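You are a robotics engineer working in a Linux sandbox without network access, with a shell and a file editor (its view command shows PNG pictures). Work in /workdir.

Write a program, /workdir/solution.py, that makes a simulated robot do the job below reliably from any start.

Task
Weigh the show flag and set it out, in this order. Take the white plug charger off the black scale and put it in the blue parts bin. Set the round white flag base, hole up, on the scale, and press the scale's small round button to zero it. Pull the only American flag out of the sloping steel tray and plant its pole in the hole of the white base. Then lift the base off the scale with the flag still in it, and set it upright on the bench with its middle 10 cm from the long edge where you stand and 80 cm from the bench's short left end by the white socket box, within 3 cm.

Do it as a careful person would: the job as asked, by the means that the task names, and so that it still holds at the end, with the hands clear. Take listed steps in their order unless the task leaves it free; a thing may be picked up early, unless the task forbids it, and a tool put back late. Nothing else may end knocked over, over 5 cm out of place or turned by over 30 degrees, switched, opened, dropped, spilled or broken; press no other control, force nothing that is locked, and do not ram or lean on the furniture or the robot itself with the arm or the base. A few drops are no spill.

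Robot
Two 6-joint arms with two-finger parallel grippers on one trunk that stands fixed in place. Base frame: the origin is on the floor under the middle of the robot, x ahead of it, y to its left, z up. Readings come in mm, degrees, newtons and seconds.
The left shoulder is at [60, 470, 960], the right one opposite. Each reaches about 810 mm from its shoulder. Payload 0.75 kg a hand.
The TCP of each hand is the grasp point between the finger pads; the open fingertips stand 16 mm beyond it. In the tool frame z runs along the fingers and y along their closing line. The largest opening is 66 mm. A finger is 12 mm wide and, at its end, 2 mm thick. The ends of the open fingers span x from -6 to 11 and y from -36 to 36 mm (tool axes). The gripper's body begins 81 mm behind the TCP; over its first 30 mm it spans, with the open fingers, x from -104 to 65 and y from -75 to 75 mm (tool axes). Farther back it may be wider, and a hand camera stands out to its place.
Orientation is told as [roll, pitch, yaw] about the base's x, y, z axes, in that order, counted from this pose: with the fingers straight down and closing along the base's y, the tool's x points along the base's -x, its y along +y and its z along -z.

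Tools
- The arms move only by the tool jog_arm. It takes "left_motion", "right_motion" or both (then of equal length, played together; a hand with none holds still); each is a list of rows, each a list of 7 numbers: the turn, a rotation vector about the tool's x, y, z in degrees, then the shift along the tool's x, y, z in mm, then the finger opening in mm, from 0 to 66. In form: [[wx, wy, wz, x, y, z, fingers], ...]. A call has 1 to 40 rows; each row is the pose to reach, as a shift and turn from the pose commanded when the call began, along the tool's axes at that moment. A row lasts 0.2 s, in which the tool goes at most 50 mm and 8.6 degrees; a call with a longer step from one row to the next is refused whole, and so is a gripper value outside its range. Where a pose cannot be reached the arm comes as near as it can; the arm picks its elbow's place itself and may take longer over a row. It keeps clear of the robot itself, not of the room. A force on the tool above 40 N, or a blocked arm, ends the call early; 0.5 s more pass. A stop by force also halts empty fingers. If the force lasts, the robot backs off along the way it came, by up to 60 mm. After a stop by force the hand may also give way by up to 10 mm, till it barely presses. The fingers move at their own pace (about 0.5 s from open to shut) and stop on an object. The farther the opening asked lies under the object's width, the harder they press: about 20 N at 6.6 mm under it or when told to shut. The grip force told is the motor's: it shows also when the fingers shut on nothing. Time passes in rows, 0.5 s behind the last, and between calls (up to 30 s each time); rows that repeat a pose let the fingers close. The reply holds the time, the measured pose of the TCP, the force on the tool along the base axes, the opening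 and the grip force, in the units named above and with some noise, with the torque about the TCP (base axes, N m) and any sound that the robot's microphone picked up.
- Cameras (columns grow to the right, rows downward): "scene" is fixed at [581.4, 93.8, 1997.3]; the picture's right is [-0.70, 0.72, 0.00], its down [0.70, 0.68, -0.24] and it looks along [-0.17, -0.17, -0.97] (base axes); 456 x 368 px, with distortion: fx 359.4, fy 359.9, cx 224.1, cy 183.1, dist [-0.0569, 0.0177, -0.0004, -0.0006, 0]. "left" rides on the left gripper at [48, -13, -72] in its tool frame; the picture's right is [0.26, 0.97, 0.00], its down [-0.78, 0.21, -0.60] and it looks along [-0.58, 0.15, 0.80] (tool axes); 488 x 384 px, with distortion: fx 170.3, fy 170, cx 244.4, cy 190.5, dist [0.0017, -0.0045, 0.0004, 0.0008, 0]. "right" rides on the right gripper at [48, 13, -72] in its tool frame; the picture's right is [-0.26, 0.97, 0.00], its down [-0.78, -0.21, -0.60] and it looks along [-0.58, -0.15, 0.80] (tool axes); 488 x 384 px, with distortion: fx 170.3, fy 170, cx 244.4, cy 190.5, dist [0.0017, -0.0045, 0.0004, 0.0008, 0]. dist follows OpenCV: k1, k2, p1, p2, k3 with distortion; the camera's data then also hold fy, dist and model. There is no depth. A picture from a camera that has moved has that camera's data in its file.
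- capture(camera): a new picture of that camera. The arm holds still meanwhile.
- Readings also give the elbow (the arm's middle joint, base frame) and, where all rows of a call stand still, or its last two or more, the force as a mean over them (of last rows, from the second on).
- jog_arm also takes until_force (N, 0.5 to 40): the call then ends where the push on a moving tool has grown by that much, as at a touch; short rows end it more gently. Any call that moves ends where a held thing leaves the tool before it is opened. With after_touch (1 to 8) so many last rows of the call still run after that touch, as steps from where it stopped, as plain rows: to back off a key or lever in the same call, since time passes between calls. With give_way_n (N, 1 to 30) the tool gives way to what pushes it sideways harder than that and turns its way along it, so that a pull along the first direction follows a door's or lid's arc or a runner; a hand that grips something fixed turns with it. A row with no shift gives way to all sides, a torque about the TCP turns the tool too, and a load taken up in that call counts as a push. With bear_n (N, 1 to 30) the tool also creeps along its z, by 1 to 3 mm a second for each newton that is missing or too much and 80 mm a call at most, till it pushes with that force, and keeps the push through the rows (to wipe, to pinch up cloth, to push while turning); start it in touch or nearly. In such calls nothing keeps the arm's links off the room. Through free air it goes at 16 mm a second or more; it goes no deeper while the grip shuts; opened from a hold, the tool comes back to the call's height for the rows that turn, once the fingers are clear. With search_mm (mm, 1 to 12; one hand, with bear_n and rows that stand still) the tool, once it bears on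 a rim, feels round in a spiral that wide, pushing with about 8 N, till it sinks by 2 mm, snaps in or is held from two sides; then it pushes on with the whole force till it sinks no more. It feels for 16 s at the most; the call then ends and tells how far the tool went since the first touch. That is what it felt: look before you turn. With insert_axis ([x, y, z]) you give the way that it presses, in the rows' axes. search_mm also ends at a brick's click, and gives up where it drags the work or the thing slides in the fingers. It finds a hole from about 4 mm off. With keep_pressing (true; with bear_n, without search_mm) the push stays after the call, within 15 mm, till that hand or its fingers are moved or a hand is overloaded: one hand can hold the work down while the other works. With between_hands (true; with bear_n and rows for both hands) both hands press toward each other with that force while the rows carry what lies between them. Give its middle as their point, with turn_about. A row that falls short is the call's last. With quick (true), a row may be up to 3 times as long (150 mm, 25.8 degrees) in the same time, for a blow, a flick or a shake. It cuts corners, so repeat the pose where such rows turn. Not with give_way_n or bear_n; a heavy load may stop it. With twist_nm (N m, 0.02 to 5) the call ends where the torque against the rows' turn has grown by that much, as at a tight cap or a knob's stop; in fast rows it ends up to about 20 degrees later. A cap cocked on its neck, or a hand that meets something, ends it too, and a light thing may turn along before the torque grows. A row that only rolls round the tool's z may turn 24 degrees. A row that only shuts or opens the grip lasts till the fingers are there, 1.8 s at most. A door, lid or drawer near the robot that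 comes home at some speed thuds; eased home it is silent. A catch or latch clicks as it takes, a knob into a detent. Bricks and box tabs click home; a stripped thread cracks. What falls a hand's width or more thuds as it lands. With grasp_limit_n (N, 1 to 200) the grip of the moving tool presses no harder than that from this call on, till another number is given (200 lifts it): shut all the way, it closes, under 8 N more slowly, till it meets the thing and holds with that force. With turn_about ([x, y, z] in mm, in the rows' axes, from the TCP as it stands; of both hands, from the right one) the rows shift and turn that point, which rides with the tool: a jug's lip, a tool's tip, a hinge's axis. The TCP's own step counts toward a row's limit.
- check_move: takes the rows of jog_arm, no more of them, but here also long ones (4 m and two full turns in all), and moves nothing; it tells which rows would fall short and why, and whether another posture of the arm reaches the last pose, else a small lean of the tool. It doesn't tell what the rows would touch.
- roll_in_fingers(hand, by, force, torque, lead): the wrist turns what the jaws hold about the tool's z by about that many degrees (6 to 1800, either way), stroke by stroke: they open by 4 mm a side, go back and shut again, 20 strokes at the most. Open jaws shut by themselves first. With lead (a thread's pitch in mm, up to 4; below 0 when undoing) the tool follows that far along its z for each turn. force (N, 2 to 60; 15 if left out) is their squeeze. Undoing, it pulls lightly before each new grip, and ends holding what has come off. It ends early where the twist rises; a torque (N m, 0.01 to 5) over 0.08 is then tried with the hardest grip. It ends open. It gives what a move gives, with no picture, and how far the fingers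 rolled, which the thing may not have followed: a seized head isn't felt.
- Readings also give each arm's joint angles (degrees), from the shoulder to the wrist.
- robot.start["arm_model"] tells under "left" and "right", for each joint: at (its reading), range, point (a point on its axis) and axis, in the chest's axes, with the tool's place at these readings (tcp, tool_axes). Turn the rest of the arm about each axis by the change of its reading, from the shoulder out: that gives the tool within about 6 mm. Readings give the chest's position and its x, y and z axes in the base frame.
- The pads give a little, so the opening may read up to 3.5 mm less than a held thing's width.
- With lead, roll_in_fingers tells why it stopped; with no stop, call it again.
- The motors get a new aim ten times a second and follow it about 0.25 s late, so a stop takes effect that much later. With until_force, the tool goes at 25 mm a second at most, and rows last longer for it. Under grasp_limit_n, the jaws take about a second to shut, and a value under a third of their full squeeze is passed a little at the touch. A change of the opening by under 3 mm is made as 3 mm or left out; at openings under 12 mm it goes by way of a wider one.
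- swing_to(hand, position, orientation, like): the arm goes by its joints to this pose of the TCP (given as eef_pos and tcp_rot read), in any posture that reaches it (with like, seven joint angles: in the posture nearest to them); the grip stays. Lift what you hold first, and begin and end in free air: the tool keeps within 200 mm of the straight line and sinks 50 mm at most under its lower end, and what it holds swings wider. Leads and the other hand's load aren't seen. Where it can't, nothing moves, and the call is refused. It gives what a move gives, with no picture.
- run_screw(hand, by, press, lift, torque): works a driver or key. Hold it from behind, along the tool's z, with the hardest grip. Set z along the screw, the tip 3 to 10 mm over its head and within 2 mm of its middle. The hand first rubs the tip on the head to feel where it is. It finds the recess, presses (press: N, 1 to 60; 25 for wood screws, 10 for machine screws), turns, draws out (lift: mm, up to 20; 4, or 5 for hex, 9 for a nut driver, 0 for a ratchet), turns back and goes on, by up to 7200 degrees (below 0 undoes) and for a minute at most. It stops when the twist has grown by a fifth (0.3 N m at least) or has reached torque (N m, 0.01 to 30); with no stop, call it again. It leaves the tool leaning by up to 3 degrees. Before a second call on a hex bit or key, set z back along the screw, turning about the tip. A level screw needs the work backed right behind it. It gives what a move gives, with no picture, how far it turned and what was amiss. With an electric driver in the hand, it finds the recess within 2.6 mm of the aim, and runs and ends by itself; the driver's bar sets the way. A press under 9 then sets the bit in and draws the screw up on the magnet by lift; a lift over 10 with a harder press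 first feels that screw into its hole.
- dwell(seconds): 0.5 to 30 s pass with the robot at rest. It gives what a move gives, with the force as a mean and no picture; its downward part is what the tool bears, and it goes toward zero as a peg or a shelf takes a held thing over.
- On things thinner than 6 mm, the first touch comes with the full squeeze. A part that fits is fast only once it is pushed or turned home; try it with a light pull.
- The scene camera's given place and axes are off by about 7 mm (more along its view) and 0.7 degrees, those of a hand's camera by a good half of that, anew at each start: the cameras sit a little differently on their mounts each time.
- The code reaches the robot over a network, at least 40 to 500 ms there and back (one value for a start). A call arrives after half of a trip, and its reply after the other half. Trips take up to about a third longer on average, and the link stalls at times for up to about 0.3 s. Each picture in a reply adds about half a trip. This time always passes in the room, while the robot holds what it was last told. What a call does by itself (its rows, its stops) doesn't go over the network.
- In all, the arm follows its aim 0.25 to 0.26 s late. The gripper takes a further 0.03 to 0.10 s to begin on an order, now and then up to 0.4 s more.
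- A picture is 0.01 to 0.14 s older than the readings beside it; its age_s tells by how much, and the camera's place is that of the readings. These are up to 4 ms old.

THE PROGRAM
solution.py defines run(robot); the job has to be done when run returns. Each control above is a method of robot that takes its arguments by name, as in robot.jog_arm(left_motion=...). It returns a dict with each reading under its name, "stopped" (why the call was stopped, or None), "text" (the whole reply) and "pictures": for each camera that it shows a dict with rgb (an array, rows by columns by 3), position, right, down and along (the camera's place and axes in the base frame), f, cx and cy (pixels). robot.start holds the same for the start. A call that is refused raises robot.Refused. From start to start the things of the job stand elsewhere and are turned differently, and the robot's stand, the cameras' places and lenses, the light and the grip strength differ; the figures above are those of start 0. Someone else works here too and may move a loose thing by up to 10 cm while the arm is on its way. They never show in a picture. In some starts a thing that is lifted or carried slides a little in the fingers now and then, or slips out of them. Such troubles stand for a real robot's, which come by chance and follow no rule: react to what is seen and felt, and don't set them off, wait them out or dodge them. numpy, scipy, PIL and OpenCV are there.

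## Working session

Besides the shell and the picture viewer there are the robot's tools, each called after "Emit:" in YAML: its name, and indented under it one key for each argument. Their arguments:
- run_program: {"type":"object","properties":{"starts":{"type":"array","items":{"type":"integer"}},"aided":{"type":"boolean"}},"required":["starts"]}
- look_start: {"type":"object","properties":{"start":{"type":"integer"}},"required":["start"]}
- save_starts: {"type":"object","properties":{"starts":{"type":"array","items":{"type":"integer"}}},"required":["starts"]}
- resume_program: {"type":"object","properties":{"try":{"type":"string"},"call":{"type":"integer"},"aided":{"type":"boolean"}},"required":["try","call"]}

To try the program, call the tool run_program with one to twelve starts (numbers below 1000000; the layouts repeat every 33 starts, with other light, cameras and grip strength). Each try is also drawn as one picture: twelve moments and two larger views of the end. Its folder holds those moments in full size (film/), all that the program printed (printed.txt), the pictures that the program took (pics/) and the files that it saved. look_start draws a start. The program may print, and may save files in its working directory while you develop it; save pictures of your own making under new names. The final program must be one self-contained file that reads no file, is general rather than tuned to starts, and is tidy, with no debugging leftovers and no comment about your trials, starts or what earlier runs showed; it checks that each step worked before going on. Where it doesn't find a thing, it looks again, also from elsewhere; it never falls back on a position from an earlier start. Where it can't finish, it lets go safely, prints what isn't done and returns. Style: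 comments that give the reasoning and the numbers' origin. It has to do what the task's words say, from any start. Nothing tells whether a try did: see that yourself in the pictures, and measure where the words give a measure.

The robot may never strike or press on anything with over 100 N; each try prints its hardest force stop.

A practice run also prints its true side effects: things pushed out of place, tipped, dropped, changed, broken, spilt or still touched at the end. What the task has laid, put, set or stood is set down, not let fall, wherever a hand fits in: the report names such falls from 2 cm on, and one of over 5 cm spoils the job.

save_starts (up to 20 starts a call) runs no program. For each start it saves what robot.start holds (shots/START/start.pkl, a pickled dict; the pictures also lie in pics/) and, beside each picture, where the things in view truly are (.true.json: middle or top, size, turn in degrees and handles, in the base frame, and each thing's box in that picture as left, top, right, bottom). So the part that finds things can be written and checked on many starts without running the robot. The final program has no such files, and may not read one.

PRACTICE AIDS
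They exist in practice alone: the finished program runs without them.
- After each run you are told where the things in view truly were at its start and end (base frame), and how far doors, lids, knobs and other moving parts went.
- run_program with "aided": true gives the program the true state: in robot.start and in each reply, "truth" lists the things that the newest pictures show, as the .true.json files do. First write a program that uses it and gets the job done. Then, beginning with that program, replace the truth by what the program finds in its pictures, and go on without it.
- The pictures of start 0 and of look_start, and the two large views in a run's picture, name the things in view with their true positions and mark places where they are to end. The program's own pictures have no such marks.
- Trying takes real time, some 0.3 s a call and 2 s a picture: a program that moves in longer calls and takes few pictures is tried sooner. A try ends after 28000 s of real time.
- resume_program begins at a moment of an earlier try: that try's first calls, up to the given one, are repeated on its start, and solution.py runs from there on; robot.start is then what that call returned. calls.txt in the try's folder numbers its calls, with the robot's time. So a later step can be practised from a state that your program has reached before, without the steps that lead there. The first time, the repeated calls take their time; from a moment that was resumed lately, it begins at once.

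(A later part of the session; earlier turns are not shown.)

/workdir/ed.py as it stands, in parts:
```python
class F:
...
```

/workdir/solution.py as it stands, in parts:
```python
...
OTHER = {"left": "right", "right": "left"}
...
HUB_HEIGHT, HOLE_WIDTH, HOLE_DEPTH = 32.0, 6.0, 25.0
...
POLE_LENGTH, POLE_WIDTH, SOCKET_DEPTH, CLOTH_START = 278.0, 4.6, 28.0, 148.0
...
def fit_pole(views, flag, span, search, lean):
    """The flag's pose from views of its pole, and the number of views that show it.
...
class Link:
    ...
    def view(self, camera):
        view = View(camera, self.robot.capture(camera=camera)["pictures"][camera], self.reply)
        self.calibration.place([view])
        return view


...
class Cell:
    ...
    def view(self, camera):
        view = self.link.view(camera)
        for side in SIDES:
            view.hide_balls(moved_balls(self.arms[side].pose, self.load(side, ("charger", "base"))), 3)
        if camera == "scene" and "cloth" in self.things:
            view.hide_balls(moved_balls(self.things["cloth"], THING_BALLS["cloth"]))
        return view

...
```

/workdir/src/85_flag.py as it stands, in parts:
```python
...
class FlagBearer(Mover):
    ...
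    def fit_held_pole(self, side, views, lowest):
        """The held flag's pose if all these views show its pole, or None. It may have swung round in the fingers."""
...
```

```bash
cd /workdir && cat src/90_job.py && cat build.py && wc -l src/*
```

```text
# ---------------------------------------------------------------------------------------------
# The job
# ---------------------------------------------------------------------------------------------

class Job(FlagBearer):
    """The steps of the task. Each can be begun again after a setback, and ends with a check."""

    def rough_bench(self):
        """The bench's corner as the scene camera shows it past the parked arms or, in doubt, as all cameras do."""
        for side in SIDES:
            self.park(side)
        for cameras in (["scene"], ["scene", *SIDES]):
            bench, certain = find_bench([self.view(camera) for camera in cameras])
            if certain:
                return bench
        raise Setback("the bench is not to be seen")

    def survey(self):
        """Finds the bench and the things on it, and calibrates the arms on the way."""
        self.things, views = {}, []
        self.bench = self.rough_bench()
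        for side in ("right", "left"):
            for pose in self.survey_poses(side, 10):
                self.travel(side, pose, (50, 35, 20))
                views.append(self.view(side))
            self.park(side)
        views.append(self.view("scene"))
        if self.link.calibration.solve(views, self.bench) > 1.5:
            self.link.calibration = Calibration()
            raise Setback("the pictures do not agree with each other")
        print('rough', pos(self.bench)[:2], end=' ')  # DEV
        self.bench = self.rough_bench()     # calibrated, the scene camera has it to 15 mm
        print(pos(self.bench)[:2], end=' ')  # DEV
        # The goal is measured from the bench's left end, which shows well only from high above.
        corner = [self.look_at(["left"], pos(self.bench @ shift([x, 0, 0])), 330, (0, 10, 20, 30), 400)
                  for x in (60, 330)]
        self.park("left")
        bench = trim_bench(views + corner, self.bench)
        if bench is None:
            raise Setback("the bench's edges are not to be seen")
        self.bench = bench
        print(pos(self.bench)[:2])  # DEV
        middle = pos(self.bench @ shift([220, -640, 0]))
        for name in APPEARANCES:
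            if not self.search(name, views, middle, [220, 360]):
                self.things = {}
                raise Setback(f"the {name} is not to be seen")
        self.socket = self.bench @ TRAY @ shift(-SOCKET_DEPTH * UP) @ turn("z", -151)
        self.note_flag(self.socket)

    def bin_places(self):
        """On top of the loose parts, which reach up to 14 mm; a little higher or tipped where the hand needs it."""
        x, yaw, tip, above = combos([-22, -10, 0, 10, 22], np.arange(0, 360, 15), [-20, 0, 20], [0, 6])
        heights = 14 + 0.35 * abs(tip) + above
        poses = self.things["bin"] @ shift(np.c_[x, 0 * x, heights]) @ turn("z", yaw) @ turn("y", tip)
        return Destination(poses, abs(tip) / 20 + above / 5, 70)

    def charger_in_bin(self):
        place = self.things["bin"]
        view = self.look_at(SIDES, pos(place), 130, (0, 15))
        self.refit("bin", [view])
        inside = apply(place, level_grid((-62, 62), (-42, 42), 25, 1))
        print('white', white_area(view, inside))  # DEV
        return white_area(view, inside) > 700       # its narrow side is 42 x 24 mm

    def charger_to_bin(self):
        if not ("charger" in self.lost and self.charger_in_bin()):      # it may have slipped right into it
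            self.watch()
            self.bring(charger_handling(), self.bin_places(), "bin")
            if not self.charger_in_bin():
                self.lost.add("charger")
                raise Setback("the charger is not in the bin")
        del self.things["charger"]

    def pan_places(self):
        x, y = combos([-22, 0], [-22, 0, 22])
        spots = self.things["scale"] @ shift(PAN + np.c_[x, y, 0 * x])
        planting = [self.planting_strain(side, spots[:, None] @ pole_grips(LOW_GRIP)).min(1) + extra
                    for side, extra in (("right", 0), ("left", 4))]     # the left hand needs a handover
        costs = np.minimum(np.min(planting, 0), 20) + np.hypot(x, y) / 60
        return Destination((spots[:, None] @ HEADINGS).reshape(-1, 4, 4), np.repeat(costs, len(HEADINGS)), 30)

    def base_to_scale(self):
        self.watch()
        side = self.bring(base_handling(False), self.pan_places(), "scale")
        if not self.refit("base", [self.view(side)]):
            self.look_for("base")
        if np.abs(apply(inverse(self.things["scale"]), [pos(self.things["base"])])[0] - PAN).max() > 45:
            raise Setback("the base does not stand on the scale's pan")

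    def shows_zero(self, side):
        """Whether the scale's display reads zero; glare may hide it, so it looks from several directions."""
        views = [self.view(side)]
        while True:
            self.refit("scale", views[-1:])
            print('zero', zero_likeness(views[-1], self.things["scale"]))  # DEV
            if zero_likeness(views[-1], self.things["scale"]) > 0.7:        # other numbers score under 0.5
                return True
            if len(views) == 4:
                return False
            views.append(self.look_at([side], pos(self.things["scale"] @ shift(DISPLAY)), 80, size=30,
                                      unlike=[view.eye for view in views[1:]]))

    def zero_scale(self):
        """Presses the button with shut fingers, as upright as the reach allows, and harder till it clicks."""
        self.watch()
        azimuth, tilt, roll = combos(np.arange(0, 360, 15), [0, 15, 30, 45], [0, 90, 180, 270])
        tips = np.c_[1.5 + 5 * np.cos(np.radians(roll)) * (tilt > 0), 0 * tilt, 16 + 0 * tilt]      # the lowest corner
        tools = self.things["scale"] @ shift(BUTTON + 4 * UP) @ aim(azimuth, tilt, roll) @ shift(-tips)
        costs = np.array([self.space(side, gap=0, planning=True).line_strain(tools, 45 * UP) for side in SIDES])
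        if not np.isfinite(costs).any():
            raise Setback("no hand can reach the scale's button")
        side, best = cheapest(self.varied(costs + tilt / 8))
        side, tool = SIDES[side], tools[best]
        arm = self.arms[side]
        self.park(OTHER[side])
        force, clicks = 8, self.link.clicks
        for _ in range(3):
            arm.fingers(0)
            self.travel(side, raised(tool, 45))
            tool = self.make_sure(side, "scale") @ tool
            arm.settle(tool, 1.5)
            arm.press(force, 60)
            arm.fingers(WIDE)
            self.link.call("dwell", seconds=2)      # the display is slow
            if self.shows_zero(side):
                return
            force += 10 * (self.link.clicks == clicks)
        if self.link.clicks == clicks:
            raise Setback("the scale does not go to zero")
        print("The scale's button clicked, but its display could not be read as zero.")

    def plant_flag(self):
        self.watch()
        if self.socket is not None:
            if not self.holder("pole"):
                self.grip_in_socket()
            self.draw_out()
        side = self.holder("pole")
        if side:
            tools = self.things["base"] @ HEADINGS @ inverse(self.held[side]["pole"])
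            if not np.isfinite(self.planting_strain(side, tools)).any():
                self.hand_over(side)
                side = OTHER[side]
            self.insert_pole(side)
            arm = self.arms[side]
            arm.fingers(POLE_OPENING)
            self.detach(side)
            arm.glide(backed(arm.pose, HOVER))
        self.link.call("dwell", seconds=4)      # the scale weighs the flag with no hand on it
        self.confirm_flag(OTHER[side or "left"])

    def goal_places(self):
        """The goal, and spots round it in case something is in the way; any heading that leaves the cloth free."""
        x, y = combos([-12, 0, 12], [-12, 0, 12])
        poses = (self.bench @ shift(GOAL + np.c_[x, y, 0 * x]))[:, None] @ HEADINGS
        costs = 3 * self.crowding(poses, ("base", *FLAG)) + np.hypot(x, y)[:, None] / 6
        return Destination(poses.reshape(-1, 4, 4), costs.ravel(), 30)

    def set_out(self):
        self.watch()
        goal = pos(self.bench @ shift(GOAL))
        if self.holder("base") or np.linalg.norm(pos(self.things["base"]) - goal) > 20:
            self.confirm_flag(self.bring(base_handling(True), self.goal_places()))
        print('goal miss', pos(self.things["base"]) - goal)  # DEV
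        if np.linalg.norm(pos(self.things["base"]) - goal) > 20:     # the task allows 30; the rest is for errors
            raise Setback("the base does not stand at its goal")

    def clear_hands(self):
        """Sets down on a free spot whatever a step that failed has left in a hand, and parks the arms."""
        for side in SIDES:
            if held := self.held[side]:
                poses = (shift(self.free_spots(held))[:, None] @ HEADINGS[::3]).reshape(-1, 4, 4)
                way = charger_handling() if "charger" in held else base_handling("pole" in held)
                if way.names[0] not in held:        # a flag by itself is laid flat
                    way = replace(way, names=FLAG, release=POLE_OPENING, round=False)
                    poses = raised(poses, 22) @ aim(0, -25) @ held["pole"]
                self.set_down(side, way, Destination(poses, 3 * self.crowding(poses, way.names), 30))
        for side in SIDES:
            self.park(side)

    def persist(self, step, tries=6):
        """Does a step, beginning it again after each setback; tells whether it was done in the end."""
        for self.setbacks in range(tries):
            try:
                if self.setbacks:
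                    self.recover()
                step()
                return True
            except (Setback, ValueError) as setback:        # the latter from a fit with too little to go by
                print(f"Setback: {setback}.")
        return False


def run(robot):
    job = Job(robot)
    steps = [(job.survey, "finding the things"),
             (job.charger_to_bin, "putting the charger into the bin"),
             (job.base_to_scale, "setting the base on the scale"),
             (job.zero_scale, "zeroing the scale"),
             (job.plant_flag, "planting the flag in the base"),
             (job.set_out, "setting the base with the flag at its place on the bench")]
    while steps and job.persist(steps[0][0]):
        _mark(job, steps[0][0].__name__)  # DEV
        steps.pop(0)
    if not job.persist(job.clear_hands):
        steps.append((job.clear_hands, "letting go and taking the hands clear"))
    print("Not done: " + "; ".join(words for _, words in steps) + "." if steps else "The job is done.")
import glob, sys, re
src=''.join(open(f).read() for f in sorted(glob.glob('/workdir/src/[0-9]*.py')))
if not sys.argv[1:]: src=''.join(l for l in src.splitlines(True) if not l.rstrip().endswith('# DEV'))
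for extra in sys.argv[1:]:
    src+='\n\n'+open(f'/workdir/dev/{extra}.py').read()
open('/workdir/solution.py','w').write(src.rstrip()+'\n')
   172 src/10_kin.py
   271 src/20_world.py
   165 src/30_view.py
   334 src/35_find.py
   155 src/40_calib.py
   192 src/50_arm.py
   263 src/70_cell.py
   217 src/80_move.py
   296 src/85_flag.py
   208 src/90_job.py
  2273 total
```

```bash
cd /workdir && grep -n "def fit_pole" -A48 src/35_find.py && grep -n "def sight_pole" -A40 src/35_find.py && diff -r bak/src_056 src; cat ed.py
```

```text
251:def fit_pole(views, flag, span, search, lean):
252-    """The flag's pose from views of its pole, and the number of views that show it.
253-
254-    It is expected within search mm and about lean degrees; what the views leave open stays as it was.
255-    """
256-    for reach in (search, 3):
257-        sightings = [seen for view in views if (seen := sight_pole(view, flag, span, reach))]
258-        # Unknowns: the sideways shift at the span's two ends, in the flag's own x and y.
259-        # A sighting is good to 0.4 mm, which sets the weight of what was expected.
260-        expected = np.array([[1, 1] / np.float64(search), [1, -1] / np.radians(lean * np.diff(span))])
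261-        effect, offset = [0.4 * np.kron(expected, np.eye(2))], [np.zeros(4)]
262-        for across, points in sightings:
263-            across, points = across @ flag[:3, :3], apply(inverse(flag), points)
264-            share = (points[:, 2:] - span[0]) / (span[1] - span[0])
265-            effect.append(np.c_[(1 - share) * across[:2], share * across[:2]])
266-            offset.append(points @ across)
267-        shifts = np.linalg.lstsq(np.vstack(effect), np.concatenate(offset), rcond=None)[0]
268-        low, high = np.c_[shifts.reshape(2, 2), span]
269-        flag = flag @ shift(low) @ swivel(np.degrees(np.cross(UP, unit(high - low)))) @ shift(-span[0] * UP)
270-    return flag, len(sightings)
271-
272-
273-def fit_hub(view, base):
274-    """Shifts the base across a view till its outlines lie on edges; tells the share of them that then do.
275-
276-    Those of disc, hub and hole all count, since glare may wash out any of them.
277-    """
278-    across = unit(np.cross(UP, pos(base) - view.eye))
279-    parts = ((slab(71, 71, 35.5, 0, 6), 1), (np.vstack([slab(26, 26, 13, 7), slab(19, 19, 9.5, HUB_HEIGHT)]), 0),
280-             (slab(HOLE_WIDTH, HOLE_WIDTH, HOLE_WIDTH / 2, HUB_HEIGHT), -1))
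281-    for search in (6, 2, 1):
282-        edges = [edge_offsets(view, brightness, base, points, sign, search) for points, sign in parts]
283-        owner = np.repeat(np.eye(3), [len(part) for part in edges], 0)
284-        outward, offset, size = (np.vstack(edges)[:, k] for k in (slice(3, 6), 6, 7))
285-        # Unknowns: the shift sideways and upward, and how far blur and bloom widen each outline.
286-        effect = np.c_[outward @ across, outward[:, 2], owner * size[:, None]]
287-        noise = np.hypot(0.15, 0.3 * size) * (owner @ [1.5, 1, 2])
288-        change, miss = robust_fit(effect, offset, noise, [0.01, 0.01, 3, 3, 3], 2 * search)
289-        base = shift(change[0] * across + change[1] * UP) @ base
290-    shares = owner.T @ (np.abs(miss) < 1.5) / np.maximum(owner.sum(0), 12)
291-    return base, shares @ [0.4, 0.4, 0.2]       # any dark speck passes for the hole
292-
293-
294-def sight_hub(view, base):
295-    """The ray from the camera to the middle of the hub's top, if that is within 10 mm of its place; or None."""
296-    across = unit(np.cross(UP, pos(base) - view.eye))
297-    base, share = max((fit_hub(view, shift(aside * across) @ base) for aside in (0, -5, 5)), key=lambda fit: fit[1])
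298-    return pos(base) + HUB_HEIGHT * UP - view.eye if share > 0.42 else None     # false fits stay under 0.4
299-
222:def sight_pole(view, flag, span, search):
223-    """Where a view shows the bare pole between two heights, within search mm of its expected place.
224-
225-    Returns the direction across the pole in that view and two points on it, or None.
226-    """
227-    heights = np.arange(*span, 2.0)
228-    heights = heights[view.sees(apply(flag, heights[:, None] * UP))]
229-    if len(heights) < 6:
230-        return None
231-    spine, shares = apply(flag, heights[:, None] * UP), (heights - heights[0]) / np.ptp(heights)
232-    across = unit(np.cross(flag[:3, 2], spine[0] - view.eye))
233-
234-    def strip(step, limit):
235-        return spine[:, None] + np.arange(-limit, limit + 1)[:, None] * step * across
236-
237-    # First roughly, as yellower and mostly lighter than what is beside it; then finely by its two edges.
238-    middle, *sides = pole_and_sides(view, strip(0.7, int(search / 0.7)), across)
239-    contrast = yellowness(middle - sides) + 0.2 * np.clip(lightness(middle - sides), 0, 0.5)
240-    columns, share = best_line(np.clip(contrast.min(0) / 0.14, 0, 1), shares, 0.2 * np.ptp(heights))
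241-    if share < 0.42:        # chance lines score about 0.1, and seldom over 0.3
242-        return None
243-    spine = spine + 0.7 * columns[:, None] * across
244-    points, half_pixel = strip(0.08, 15), 0.6 * view.project(spine[0])[1] / view.focal[0] * across
245-    edges = [np.linalg.norm(view.look_up(points + rim + half_pixel) - view.look_up(points + rim - half_pixel), axis=-1)
246-             for rim in (POLE_WIDTH / 2 * across, -POLE_WIDTH / 2 * across)]
247-    columns, _ = best_line(sum(edge / (edge.max(1, keepdims=True) + 0.1) for edge in edges), shares, np.ptp(heights))
248-    return across, (spine + 0.08 * columns[:, None] * across)[[0, -1]]
249-
250-
251-def fit_pole(views, flag, span, search, lean):
252-    """The flag's pose from views of its pole, and the number of views that show it.
253-
254-    It is expected within search mm and about lean degrees; what the views leave open stays as it was.
255-    """
256-    for reach in (search, 3):
257-        sightings = [seen for view in views if (seen := sight_pole(view, flag, span, reach))]
258-        # Unknowns: the sideways shift at the span's two ends, in the flag's own x and y.
259-        # A sighting is good to 0.4 mm, which sets the weight of what was expected.
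260-        expected = np.array([[1, 1] / np.float64(search), [1, -1] / np.radians(lean * np.diff(span))])
261-        effect, offset = [0.4 * np.kron(expected, np.eye(2))], [np.zeros(4)]
262-        for across, points in sightings:
diff -r bak/src_056/85_flag.py src/85_flag.py
9a10
> PINCH = 5.0         # how far beyond the TCP the pole crosses the fingers
15c16
<     return HEADINGS @ backed(raised(aim(0, 55), height), 5)
---
>     return HEADINGS @ backed(raised(aim(0, 55), height), PINCH)
60c61
<         return pos(inverse(self.held[side]["pole"]))[2] - 5 * np.cos(np.radians(55))
---
>         return pos(inverse(self.held[side]["pole"]))[2] - PINCH * np.cos(np.radians(55))
176a178,187
>     def fit_held_pole(self, side, views, lowest):
>         """The held flag's pose if all these views show its pole, or None. It may have swung round in the fingers."""
>         pivot = backed(self.arms[side].pose, -PINCH)
>         for swing in (0, -8, 8, -16, 16, -24, 24):
>             guess = pivot @ turn("y", swing) @ inverse(pivot) @ self.flag
>             flag, count = fit_pole(views, guess, (lowest, CLOTH_START - 15), 8, 3)
>             if count == len(views):
>                 return flag
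>         return None
> 
187,188c198,199
<         flag, count = fit_pole(views, self.flag, (5, CLOTH_START - 15), 8, 3)
<         if count < 2:
---
>         flag = self.fit_held_pole(side, views, 5)
>         if flag is None:
class F:
    def __init__(s,p): s.p='/workdir/src/'+p; s.s=open(s.p).read()
    def __enter__(s): return s
    def __exit__(s,t,*a):
        if t is None: open(s.p,'w').write(s.s)
    def __call__(s,a,b):
        assert s.s.count(a)==1,(s.s.count(a),a)
        s.s=s.s.replace(a,b)
    def between(s,a,b,new):
        i=s.s.index(a); j=s.s.index(b,i) if b else len(s.s); s.s=s.s[:i]+new+s.s[j:]
```

```bash
cd /workdir && export OMP_NUM_THREADS=1 && python - <<'E'
from ed import F
with F('85_flag.py') as r:
    r('''        # The holder's own fingers now hide most of the pole from it, so each view counts for what it shows.
        views = [self.view(side), self.view(OTHER[side])]
        flag, _ = fit_pole(views, self.flag, (HOLE_DEPTH + 5, CLOTH_START - 15), 8, 3)
''','''        # The holder's own fingers now hide most of the pole from it; a swing in them shows from the side.
        views = [self.view(side), self.view(OTHER[side])]
        seen = self.fit_held_pole(side, views[1:], HOLE_DEPTH + 5)
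        flag = self.flag if seen is None else seen
''')
    r("print('\\n   deep', _, [","print('\\n   deep', seen is not None, [")
E
sed -n 176,230p src/85_flag.py; python build.py state log && python -m py_compile solution.py && echo ok
```

```text
        return shift(self.mouth + place) @ upright @ shift(-pos(self.flag)) @ self.arms[side].pose

    def fit_held_pole(self, side, views, lowest):
        """The held flag's pose if all these views show its pole, or None. It may have swung round in the fingers."""
        pivot = backed(self.arms[side].pose, -PINCH)
        for swing in (0, -8, 8, -16, 16, -24, 24):
            guess = pivot @ turn("y", swing) @ inverse(pivot) @ self.flag
            flag, count = fit_pole(views, guess, (lowest, CLOTH_START - 15), 8, 3)
            if count == len(views):
                return flag
        return None

    def sight_in(self, side):
        """Refits the hub and the pole above it in the same two views, so that the cameras' errors cancel."""
        views, base = [self.view(side), self.view(OTHER[side])], self.things["base"]
        for _ in range(2):
            rays = [sight_hub(view, base) for view in views]
            if any(ray is None for ray in rays):
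                return False
            # Each view tells only where the hub lies across its line of sight.
            across = np.cross(UP, rays)
            base = shift(np.linalg.solve([*across, UP], [*(across * [v.eye for v in views]).sum(1), base[2, 3]]))
        flag = self.fit_held_pole(side, views, 5)
        if flag is None:
            return False
        # The holder's view is the nearer one. It shows the foot as much too high as it shows the hub.
        too_high = (views[0].eye + rays[0] - self.mouth)[2]
        rise = np.nan_to_num(foot_height(views[0], flag) - too_high)
        print('\n   sight base', (pos(base) - pos(self.things["base"]))[:2], 'foot', (pos(flag) - pos(self.flag))[:2], 'rise %.1f hi %.1f' % (rise, too_high), 'dist %.0f' % np.linalg.norm(rays[1]), 'cross %.0f' % wrap(bearing(rays[0]) - bearing(rays[1])), end='')  # DEV
        self.things["base"] = base
        self.note_flag(flag @ shift(rise * UP), side)
        return True

    def lower_foot(self, side, aside, depth, step):
        """Lowers the foot in steps, aiming anew at each, till it is that deep or stalls; tells the places passed.

        With short steps the soft arm bears lightly on the rim. Under a firm push, as for search_mm,
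        the pole swings round in the fingers and shoves the base away.
        """
        track, stalls = [self.foot], 0
        # Above the rim, and at the first step, a stall is only the joints' friction.
        while track[-1][2] > -depth and stalls < (1 if len(track) > 2 and track[-1][2] < 3 else 3):
            height = track[-1][2] - step
            self.arms[side].glide(self.foot_at(side, aside + height * UP), learn=height > 1)
            track.append(self.foot)
            stalls = stalls + 1 if track[-2][2] - track[-1][2] < 1 else 0
        print('  %.1f %.1f/%.1f>%.1f' % (*track[-min(len(track), 2)], track[-1][2]), end='')  # DEV
        return track

    def push_home(self, side, aside):
        """Lowers the pole to the hole's bottom, and sees that it stands in the hub and not beside it."""
        for step in (5, 5, 8, 12):
            if self.foot[2] > 3 - HOLE_DEPTH:
                self.lower_foot(side, aside, HOLE_DEPTH - 3, step)
                self.arms[side].rest()
ok
```

Emit:
run_program:
  starts: [2003,2011,330,331,332,333]
  aided: true

```text
start 2003: the program ran to its end; ended at 490 s after 224 calls; force stops 0; side effects: none; picture: runs/059_start2003/film.png
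truly, at the start (base frame, mm): plug charger middle [525.0, -80.0, 820.0], turned 90.0 degrees; parts bin middle [499.0, 96.0, 822.0], turned 11.0 degrees; flag desk stand middle [633.0, -308.0, 806.0], turned -5.0 degrees; kitchen scale pan top [553.0, -100.0, 808.0], turned -90.0 degrees; small american flag middle [539.0, -580.0, 1082.0], turned -57.0 degrees; white stand's hole top [633.0, -308.0, 797.0], turned -5.0 degrees; demo bench top [710.0, -140.0, 790.0], turned 90.0 degrees; degreaser spray trigger middle [397.0, 484.0, 1015.0], turned to -0.0 degrees (shut 0.0, open 20.0); degreaser spray middle [410.0, 450.0, 925.0], turned -70.0 degrees; flag cloth middle [500.0, -628.0, 1110.0], its own corners [[541.0, -586.0, 1093.0], [463.0, -661.0, 1035.0], [428.0, -597.0, 1094.0], [540.0, -610.0, 1191.0]], 41% lying open; display turntable plug middle [605.0, 479.0, 880.0], turned 0.0 degrees; sponge bowl middle [410.0, 275.0, 815.0], turned 90.0 degrees
truly, at the end (base frame, mm): plug charger middle [491.0, 111.0, 815.0], turned -171.0 degrees; parts bin middle [499.0, 96.0, 822.0], turned 11.0 degrees; flag desk stand middle [433.0, -250.0, 806.0], turned -30.0 degrees; kitchen scale pan top [553.0, -100.0, 808.0], turned -90.0 degrees; kitchen scale tare button middle [449.0, -155.0, 809.0], slid to -0.0 (shut 0.0, open 2.0); small american flag middle [435.0, -256.0, 937.0], turned 16.0 degrees; white stand's hole top [433.0, -250.0, 797.0], turned -30.0 degrees; demo bench top [710.0, -140.0, 790.0], turned 90.0 degrees; degreaser spray middle [410.0, 450.0, 925.0], turned -70.0 degrees; flag cloth middle [451.0, -302.0, 969.0], its own corners [[439.0, -255.0, 949.0], [475.0, -347.0, 896.0], [392.0, -343.0, 939.0], [440.0, -261.0, 1051.0]], 48%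 lying open
truly, parts that move: degreaser spray trigger turns from 0 (shut) to 20 (open) degrees: -0 at the start, -0 to -0 on the way, -0 at the end; kitchen scale tare button slides from 0 (shut) to 2 (open) mm: -0 at the start, -0 to 1.4 on the way, -0 at the end; turntable plate turns from 0 (shut) to 360 (open) degrees: 0.3 at the start, 0.3 to 0.3 on the way, 0.3 at the end
rough [322.79 532.21] [333.05 540.19] [332.05 545.19]
== [62] survey
   look_for charger
Setback: the charger has been moved.
   grip charger 35.0 askew 0
   grip charger 35.0 askew 0
white 1883
== [116] charger_to_bin
   grip base 24.2 askew 40
== [137] base_to_scale
   [144] heard: click
zero -0.013857218
zero 0.91526836
== [151] zero_scale
 pull 0 pull 4 pull 10 pull 18 pull 24   foot 1 0.0   foot 1 0.5
   sight base [ 1.48 -0.66] foot [ 2.38 -0.19] rise -1.8 hi 0.3 dist 206 cross 82  -0.0 0.4/-0.3>-0.1
   sight base [1.17 1.08] foot [-0.71 -0.12] rise -0.4 hi 0.3 dist 205 cross 83  0.7 -0.4/-3.8>-7.1  0.2 0.0/-21.6>-24.4
   deep True [array([-0.99, -1.14, 25.  ]), array([-0.58, -2.56, 24.09])]
== [204] plant_flag
   grip base 18.5 askew -10
goal miss [-1.19  5.67  0.  ]
== [221] set_out
The job is done.
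calls 224 pics 68 cpu 25

start 2011: the program ran to its end; ended at 478 s after 209 calls; force stops 0; side effects: none; picture: runs/059_start2011/film.png
truly, at the start (base frame, mm): plug charger middle [480.0, 85.0, 820.0], turned 90.0 degrees; parts bin middle [420.0, 223.0, 822.0], turned 94.0 degrees; flag desk stand middle [440.0, -210.0, 806.0], turned 26.0 degrees; kitchen scale pan top [508.0, 65.0, 808.0], turned -90.0 degrees; kitchen scale tare button middle [404.0, 10.0, 809.0], slid to -0.0 (shut 0.0, open 2.0); small american flag middle [539.0, -480.0, 1082.0], turned -57.0 degrees; white stand's hole top [440.0, -210.0, 797.0], turned 26.0 degrees; demo bench top [710.0, -40.0, 790.0], turned 90.0 degrees; degreaser spray trigger middle [397.0, 584.0, 1015.0], turned to -0.0 degrees (shut 0.0, open 20.0); flag cloth middle [500.0, -528.0, 1110.0], its own corners [[541.0, -486.0, 1093.0], [463.0, -561.0, 1035.0], [428.0, -497.0, 1094.0], [540.0, -510.0, 1191.0]], 41% lying open; degreaser spray middle [410.0, 550.0, 925.0], turned -70.0 degrees; sponge bowl middle [410.0, 375.0, 815.0], turned 90.0 degrees
truly, at the end (base frame, mm): plug charger middle [418.0, 234.0, 814.0], turned 92.0 degrees; parts bin middle [420.0, 223.0, 822.0], turned 94.0 degrees; flag desk stand middle [441.0, -151.0, 806.0], turned 61.0 degrees; kitchen scale pan top [508.0, 65.0, 808.0], turned -90.0 degrees; kitchen scale tare button middle [404.0, 10.0, 809.0], slid to -0.0 (shut 0.0, open 2.0); small american flag middle [443.0, -158.0, 937.0], turned 6.0 degrees; white stand's hole top [441.0, -151.0, 797.0], turned 61.0 degrees; demo bench top [710.0, -40.0, 790.0], turned 90.0 degrees; degreaser spray middle [410.0, 550.0, 925.0], turned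 -70.0 degrees; flag cloth middle [451.0, -206.0, 969.0], its own corners [[447.0, -158.0, 949.0], [466.0, -255.0, 895.0], [385.0, -235.0, 938.0], [448.0, -164.0, 1050.0]], 47% lying open
truly, parts that move: kitchen scale tare button slides from 0 (shut) to 2 (open) mm: -0 at the start, -0 to 2 on the way, -0 at the end; degreaser spray trigger turns from 0 (shut) to 20 (open) degrees: -0 at the start, -0 to -0 on the way, -0 at the end; turntable plate turns from 0 (shut) to 360 (open) degrees: 0.3 at the start, 0.3 to 0.3 on the way, 0.3 at the end
rough [306.73 634.46] [328.91 641.71] [332.91 641.71]
== [70] survey
   grip charger 35.0 askew 0
white 1854
== [91] charger_to_bin
   grip base 18.3 askew -75
   look_for base
== [115] base_to_scale
   [130] heard: click
zero 0.9082769
== [135] zero_scale
 pull 0 pull 9 pull 18 pull 28   foot 1 -2.5   foot 1 0.5
   sight base [-0.3   1.29] foot [-3.2  -0.37] rise 0.5 hi 1.5 dist 179 cross 81  0.1 0.6/-1.9>-5.1  -1.1 -0.0/-21.5>-23.2
   deep True [array([ 0.16,  0.57, 24.88]), array([ 1.4 ,  0.07, 23.04])]
== [186] plant_flag
   grip base 18.0 askew 15
goal miss [ 2.97  4.3  -0.  ]
== [206] set_out
The job is done.
calls 209 pics 59 cpu 15

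start 330: the program ran to its end; ended at 505 s after 228 calls; force stops 0; side effects: none; picture: runs/059_start330/film.png
truly, at the start (base frame, mm): plug charger middle [569.0, 220.0, 820.0], turned 90.0 degrees; parts bin middle [487.0, 383.0, 822.0], turned -86.0 degrees; flag desk stand middle [533.0, 37.0, 806.0], turned 59.0 degrees; kitchen scale pan top [597.0, 200.0, 808.0], turned -90.0 degrees; kitchen scale tare button middle [493.0, 145.0, 809.0], slid to -0.0 (shut 0.0, open 2.0); small american flag middle [539.0, -280.0, 1082.0], turned -57.0 degrees; white stand's hole top [533.0, 37.0, 797.0], turned 59.0 degrees; demo bench top [710.0, 160.0, 790.0], turned 90.0 degrees; flag cloth middle [500.0, -328.0, 1110.0], its own corners [[541.0, -286.0, 1093.0], [463.0, -361.0, 1035.0], [428.0, -297.0, 1094.0], [540.0, -310.0, 1191.0]], 41% lying open; locating pin middle [524.0, -418.0, 951.0], turned 90.0 degrees; locating pin middle [524.0, -434.0, 947.0], turned 90.0 degrees; locating pin middle [524.0, -450.0, 943.0], turned 90.0 degrees; locating pin middle [524.0, -466.0, 939.0], turned 90.0 degrees; locating pin middle [524.0, -482.0, 934.0], turned 90.0 degrees; locating pin middle [557.0, -354.0, 968.0], turned 90.0 degrees; degreaser spray trigger middle [397.0, 784.0, 1015.0], turned to -0.0 degrees (shut 0.0, open 20.0)
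truly, at the end (base frame, mm): plug charger middle [485.0, 393.0, 817.0], turned 78.0 degrees; parts bin middle [487.0, 383.0, 822.0], turned -86.0 degrees; flag desk stand middle [433.0, 44.0, 806.0], turned 101.0 degrees; kitchen scale pan top [597.0, 200.0, 808.0], turned -90.0 degrees; kitchen scale tare button middle [493.0, 145.0, 809.0], slid to -0.0 (shut 0.0, open 2.0); small american flag middle [438.0, 40.0, 937.0], turned 72.0 degrees; white stand's hole top [433.0, 44.0, 797.0], turned 101.0 degrees; demo bench top [710.0, 160.0, 790.0], turned 90.0 degrees; locating pin middle [524.0, -418.0, 951.0], turned 90.0 degrees; locating pin middle [524.0, -466.0, 939.0], turned 90.0 degrees; locating pin middle [557.0, -354.0, 968.0], turned 90.0 degrees; degreaser spray middle [410.0, 750.0, 925.0], turned -70.0 degrees; sponge bowl middle [410.0, 575.0, 815.0], turned 90.0 degrees
truly, parts that move: kitchen scale tare button slides from 0 (shut) to 2 (open) mm: -0 at the start, -0 to 2 on the way, -0 at the end; degreaser spray trigger turns from 0 (shut) to 20 (open) degrees: -0 at the start, -0 to -0 on the way, -0 at the end; turntable plate turns from 0 (shut) to 360 (open) degrees: 0.3 at the start, 0.3 to 0.3 on the way, 0.3 at the end
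rough [334.77 845.68] [331.85 849.24] [330.85 847.24]
== [66] survey
   grip charger 34.9 askew 0
   [76] STOP stopped in row 8 (left hand): the held thing left the tool; the commanded pose is now the measured one
Setback: left arm: stopped in row 8 (left hand): the held thing left the tool; the commanded pose is now the measured one.
white 0
   look_for charger
   grip charger 34.9 askew 0
white 1968
== [104] charger_to_bin
   grip base 17.8 askew -10
== [123] base_to_scale
   [131] heard: click
zero 0.9140616
== [136] zero_scale
 pull -0 pull 5 pull 11 pull 17 pull 22 pull 27   foot 1 2.5   foot 1 -0.1
   sight base [-3.02  4.15] foot [-0.56  2.45] rise 0.5 hi -0.1 dist 228 cross -94  0.9 0.4/-2.4>-6.4  0.9 -0.1/-18.4>-23.9
   deep True [array([-0.89,  0.86, 23.9 ]), array([ 0.15,  1.58, 24.84])]
== [203] plant_flag
   grip base 17.4 askew 25
goal miss [ 2.   -1.34 -0.  ]
== [226] set_out
The job is done.
calls 228 pics 65 cpu 17

start 331: the program ran to its end; ended at 423 s after 203 calls; force stops 0; side effects: none; picture: runs/059_start331/film.png
truly, at the start (base frame, mm): plug charger middle [480.0, 86.0, 820.0], turned 90.0 degrees; parts bin middle [430.0, 216.0, 822.0], turned -90.0 degrees; flag desk stand middle [555.0, -126.0, 806.0], turned -102.0 degrees; kitchen scale pan top [508.0, 66.0, 808.0], turned -90.0 degrees; kitchen scale tare button middle [404.0, 11.0, 809.0], slid to -0.0 (shut 0.0, open 2.0); small american flag middle [539.0, -480.0, 1082.0], turned -57.0 degrees; white stand's hole top [555.0, -126.0, 797.0], turned -102.0 degrees; demo bench top [710.0, -40.0, 790.0], turned 90.0 degrees; degreaser spray trigger middle [397.0, 584.0, 1015.0], turned to -0.0 degrees (shut 0.0, open 20.0); degreaser spray middle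 [410.0, 550.0, 925.0], turned -70.0 degrees; sponge bowl middle [410.0, 375.0, 815.0], turned 90.0 degrees; flag cloth middle [500.0, -528.0, 1110.0], its own corners [[541.0, -486.0, 1093.0], [463.0, -561.0, 1035.0], [428.0, -497.0, 1094.0], [540.0, -510.0, 1191.0]], 41% lying open; display turntable plug middle [605.0, 579.0, 880.0], turned 0.0 degrees; bolt middle [430.0, 231.0, 803.0], turned 0.0 degrees
truly, at the end (base frame, mm): plug charger middle [436.0, 220.0, 815.0], turned 89.0 degrees; parts bin middle [430.0, 216.0, 822.0], turned -90.0 degrees; flag desk stand middle [435.0, -152.0, 806.0], turned -112.0 degrees; kitchen scale pan top [508.0, 66.0, 808.0], turned -90.0 degrees; kitchen scale tare button middle [404.0, 11.0, 809.0], slid to -0.0 (shut 0.0, open 2.0); small american flag middle [437.0, -157.0, 937.0], turned 3.0 degrees; white stand's hole top [435.0, -152.0, 797.0], turned -112.0 degrees; demo bench top [710.0, -40.0, 790.0], turned 90.0 degrees; degreaser spray middle [410.0, 550.0, 925.0], turned -70.0 degrees; flag cloth middle [444.0, -206.0, 969.0], its own corners [[442.0, -158.0, 949.0], [457.0, -255.0, 896.0], [377.0, -232.0, 940.0], [443.0, -163.0, 1050.0]], 48% lying open
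truly, parts that move: kitchen scale tare button slides from 0 (shut) to 2 (open) mm: -0 at the start, -0 to 2 on the way, -0 at the end; degreaser spray trigger turns from 0 (shut) to 20 (open) degrees: -0 at the start, -0 to -0 on the way, -0 at the end; turntable plate turns from 0 (shut) to 360 (open) degrees: 0.3 at the start, 0.3 to 0.3 on the way, 0.3 at the end
rough [338.59 637.74] [334.52 640.86] [335.52 641.86]
== [62] survey
   grip charger 34.8 askew 0
white 2121
== [84] charger_to_bin
   grip base 18.6 askew -20
== [109] base_to_scale
   [122] heard: click
zero 0.92561543
== [127] zero_scale
 pull -0 pull 6 pull 12 pull 18 pull 24 pull 30   foot 1 1.5   foot 1 -0.6
   sight base [-6.17  1.39] foot [1.3  0.13] rise -0.8 hi 0.3 dist 170 cross 101  0.5 0.9/-0.4>-6.6  1.4 0.3/-21.6>-23.8  3.7 2.9/-20.0>-23.7
   deep True [array([-1.03, -1.13, 24.07]), array([ 0.9 , -1.61, 22.24])]
== [180] plant_flag
   grip base 18.6 askew 10
goal miss [-0.76  2.94  0.  ]
== [200] set_out
The job is done.
calls 203 pics 58 cpu 15

start 332: the program ran to its end; ended at 496 s after 214 calls; force stops 0; side effects: none; picture: runs/059_start332/film.png
truly, at the start (base frame, mm): plug charger middle [446.0, 120.0, 820.0], turned 90.0 degrees; parts bin middle [390.0, 308.0, 822.0], turned 102.0 degrees; flag desk stand middle [622.0, -69.0, 806.0], turned 126.0 degrees; kitchen scale pan top [474.0, 100.0, 808.0], turned -90.0 degrees; kitchen scale tare button middle [370.0, 45.0, 809.0], slid to -0.0 (shut 0.0, open 2.0); small american flag middle [539.0, -380.0, 1082.0], turned -57.0 degrees; white stand's hole top [622.0, -69.0, 797.0], turned 126.0 degrees; demo bench top [710.0, 60.0, 790.0], turned 90.0 degrees; degreaser spray middle [410.0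, 650.0, 925.0], turned -70.0 degrees; flag cloth middle [500.0, -428.0, 1110.0], its own corners [[541.0, -386.0, 1093.0], [463.0, -461.0, 1035.0], [428.0, -397.0, 1094.0], [540.0, -410.0, 1191.0]], 41% lying open; sponge bowl middle [410.0, 475.0, 815.0], turned 90.0 degrees; washer middle [361.0, 324.0, 795.0], turned -168.0 degrees; nut middle [405.0, 334.0, 798.0], turned -168.0 degrees; bolt middle [393.0, 293.0, 803.0], turned -168.0 degrees
truly, at the end (base frame, mm): plug charger middle [387.0, 318.0, 814.0], turned 97.0 degrees; parts bin middle [390.0, 308.0, 822.0], turned 102.0 degrees; flag desk stand middle [432.0, -53.0, 806.0], turned 91.0 degrees; kitchen scale pan top [474.0, 100.0, 808.0], turned -90.0 degrees; kitchen scale tare button middle [370.0, 45.0, 809.0], slid to -0.0 (shut 0.0, open 2.0); small american flag middle [436.0, -58.0, 937.0], turned 19.0 degrees; white stand's hole top [432.0, -53.0, 797.0], turned 91.0 degrees; demo bench top [710.0, 60.0, 790.0], turned 90.0 degrees; degreaser spray middle [410.0, 650.0, 925.0], turned -70.0 degrees; sponge bowl middle [410.0, 475.0, 815.0], turned 90.0 degrees
truly, parts that move: kitchen scale tare button slides from 0 (shut) to 2 (open) mm: -0 at the start, -0 to 0.9 on the way, -0 at the end; degreaser spray trigger turns from 0 (shut) to 20 (open) degrees: -0 at the start, -0 to -0 on the way, -0 at the end; turntable plate turns from 0 (shut) to 360 (open) degrees: 0.3 at the start, 0.3 to 0.3 on the way, 0.3 at the end; button slides from 0 (shut) to 2 (open) mm: -0 at the start, -0 to -0 on the way, -0 at the end
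rough [329.28 740.07] [335.73 739.73] [335.73 745.73]
== [66] survey
   grip charger 34.9 askew 0
white 1831
== [87] charger_to_bin
   grip base 17.4 askew 5
== [112] base_to_scale
   [122] heard: click
zero 0.92567253
== [127] zero_scale
 pull 0 pull 5 pull 9 pull 12 pull 17 pull 22 pull 28   foot 1 -1.9   foot 1 1.1
   sight base [-0.87 -0.2 ] foot [2.4  0.81] rise -0.8 hi -0.6 dist 174 cross 95  -0.3 -0.3/-4.5>-6.1  0.8 -1.2/-18.9>-23.8  0.1 0.9/-21.3>-23.8
   deep True [array([-0.19, -1.76, 24.03]), array([ 1.19, -1.25, 22.83])]
== [184] plant_flag
   grip base 18.1 askew 20
goal miss [-2.53  0.41  0.  ]
== [212] set_out
The job is done.
calls 214 pics 58 cpu 21

start 333: the program ran to its end; ended at 593 s after 252 calls; force stops 0; side effects: none; picture: runs/059_start333/film.png
truly, at the start (base frame, mm): plug charger middle [480.0, 198.0, 820.0], turned 90.0 degrees; parts bin middle [419.0, 328.0, 822.0], turned -92.0 degrees; flag desk stand middle [586.0, -91.0, 806.0], turned 7.0 degrees; kitchen scale pan top [508.0, 178.0, 808.0], turned -90.0 degrees; kitchen scale tare button middle [404.0, 123.0, 809.0], slid to -0.0 (shut 0.0, open 2.0); small american flag middle [539.0, -380.0, 1082.0], turned -57.0 degrees; white stand's hole top [586.0, -91.0, 797.0], turned 7.0 degrees; demo bench top [710.0, 60.0, 790.0], turned 90.0 degrees; degreaser spray middle [410.0, 650.0, 925.0], turned -70.0 degrees; sponge bowl middle [410.0, 475.0, 815.0], turned 90.0 degrees; flag cloth middle [500.0, -428.0, 1110.0], its own corners [[541.0, -386.0, 1093.0], [463.0, -461.0, 1035.0], [428.0, -397.0, 1094.0], [540.0, -410.0, 1191.0]], 41% lying open; bolt middle [419.0, 343.0, 803.0], turned -2.0 degrees; nut middle [398.0, 307.0, 798.0],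 turned -2.0 degrees; washer middle [443.0, 305.0, 795.0], turned -2.0 degrees
truly, at the end (base frame, mm): plug charger middle [428.0, 333.0, 815.0], turned 92.0 degrees; parts bin middle [419.0, 328.0, 822.0], turned -92.0 degrees; flag desk stand middle [438.0, -57.0, 806.0], turned -11.0 degrees; kitchen scale pan top [508.0, 178.0, 808.0], turned -90.0 degrees; kitchen scale tare button middle [404.0, 123.0, 809.0], slid to -0.0 (shut 0.0, open 2.0); small american flag middle [443.0, -53.0, 937.0], turned 111.0 degrees; white stand's hole top [438.0, -57.0, 797.0], turned -11.0 degrees; demo bench top [710.0, 60.0, 790.0], turned 90.0 degrees; degreaser spray middle [410.0, 650.0, 925.0], turned -70.0 degrees; sponge bowl middle [410.0, 475.0, 815.0], turned 90.0 degrees
truly, parts that move: kitchen scale tare button slides from 0 (shut) to 2 (open) mm: -0 at the start, -0 to 0.9 on the way, -0 at the end; degreaser spray trigger turns from 0 (shut) to 20 (open) degrees: -0 at the start, -0 to -0 on the way, -0 at the end; turntable plate turns from 0 (shut) to 360 (open) degrees: 0.3 at the start, 0.3 to 0.3 on the way, 0.3 at the end
rough [336.96 735.01] [333.18 756.73] [335.18 751.73]
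== [67] survey
   grip charger 35.0 askew 0
white 2223
== [88] charger_to_bin
   grip base 18.8 askew -5
   [99] STOP stopped in row 7 (right hand): the held thing left the tool; the commanded pose is now the measured one
Setback: right arm: stopped in row 7 (right hand): the held thing left the tool; the commanded pose is now the measured one.
   look_for base
   grip base 18.8 askew -5
   grip base 17.8 askew 5
== [145] base_to_scale
   [158] heard: click
zero 0.9221634
== [163] zero_scale
 pull 0 pull 8 pull 15 pull 23 pull 30   foot 1 0.0   foot 1 -0.1
   sight base [0.34 0.01] foot [1.69 0.14] rise 0.5 hi -1.2 dist 205 cross -78  -0.2 -0.2/-4.8>-9.4  0.4 0.2/-21.7>-23.5
   deep True [array([-2.63,  1.93, 23.24]), array([-0.67,  0.92, 21.41])]
== [230] plant_flag
   grip base 18.2 askew 25
goal miss [ 2.26 -2.08  0.  ]
== [249] set_out
The job is done.
calls 252 pics 67 cpu 27
```

```bash
cd /workdir && export OMP_NUM_THREADS=1 && python build.py && python -m py_compile solution.py && echo compiled && awk 'length>120' solution.py | wc -l && grep -c DEV solution.py; grep -n "truth\|open(\|print(" solution.py; python -m pyflakes solution.py 2>&1 | head; wc -l solution.py; ls runs | tail -8
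```

```text
compiled
0
0
2185:        print("The scale's button clicked, but its display could not be read as zero.")
2244:                print(f"Setback: {setback}.")
2260:    print("Not done: " + "; ".join(words for _, words in steps) + "." if steps else "The job is done.")
python3.13: No module named pyflakes
2260 solution.py
058_start2003
058_start2011
059_start2003
059_start2011
059_start330
059_start331
059_start332
059_start333
```

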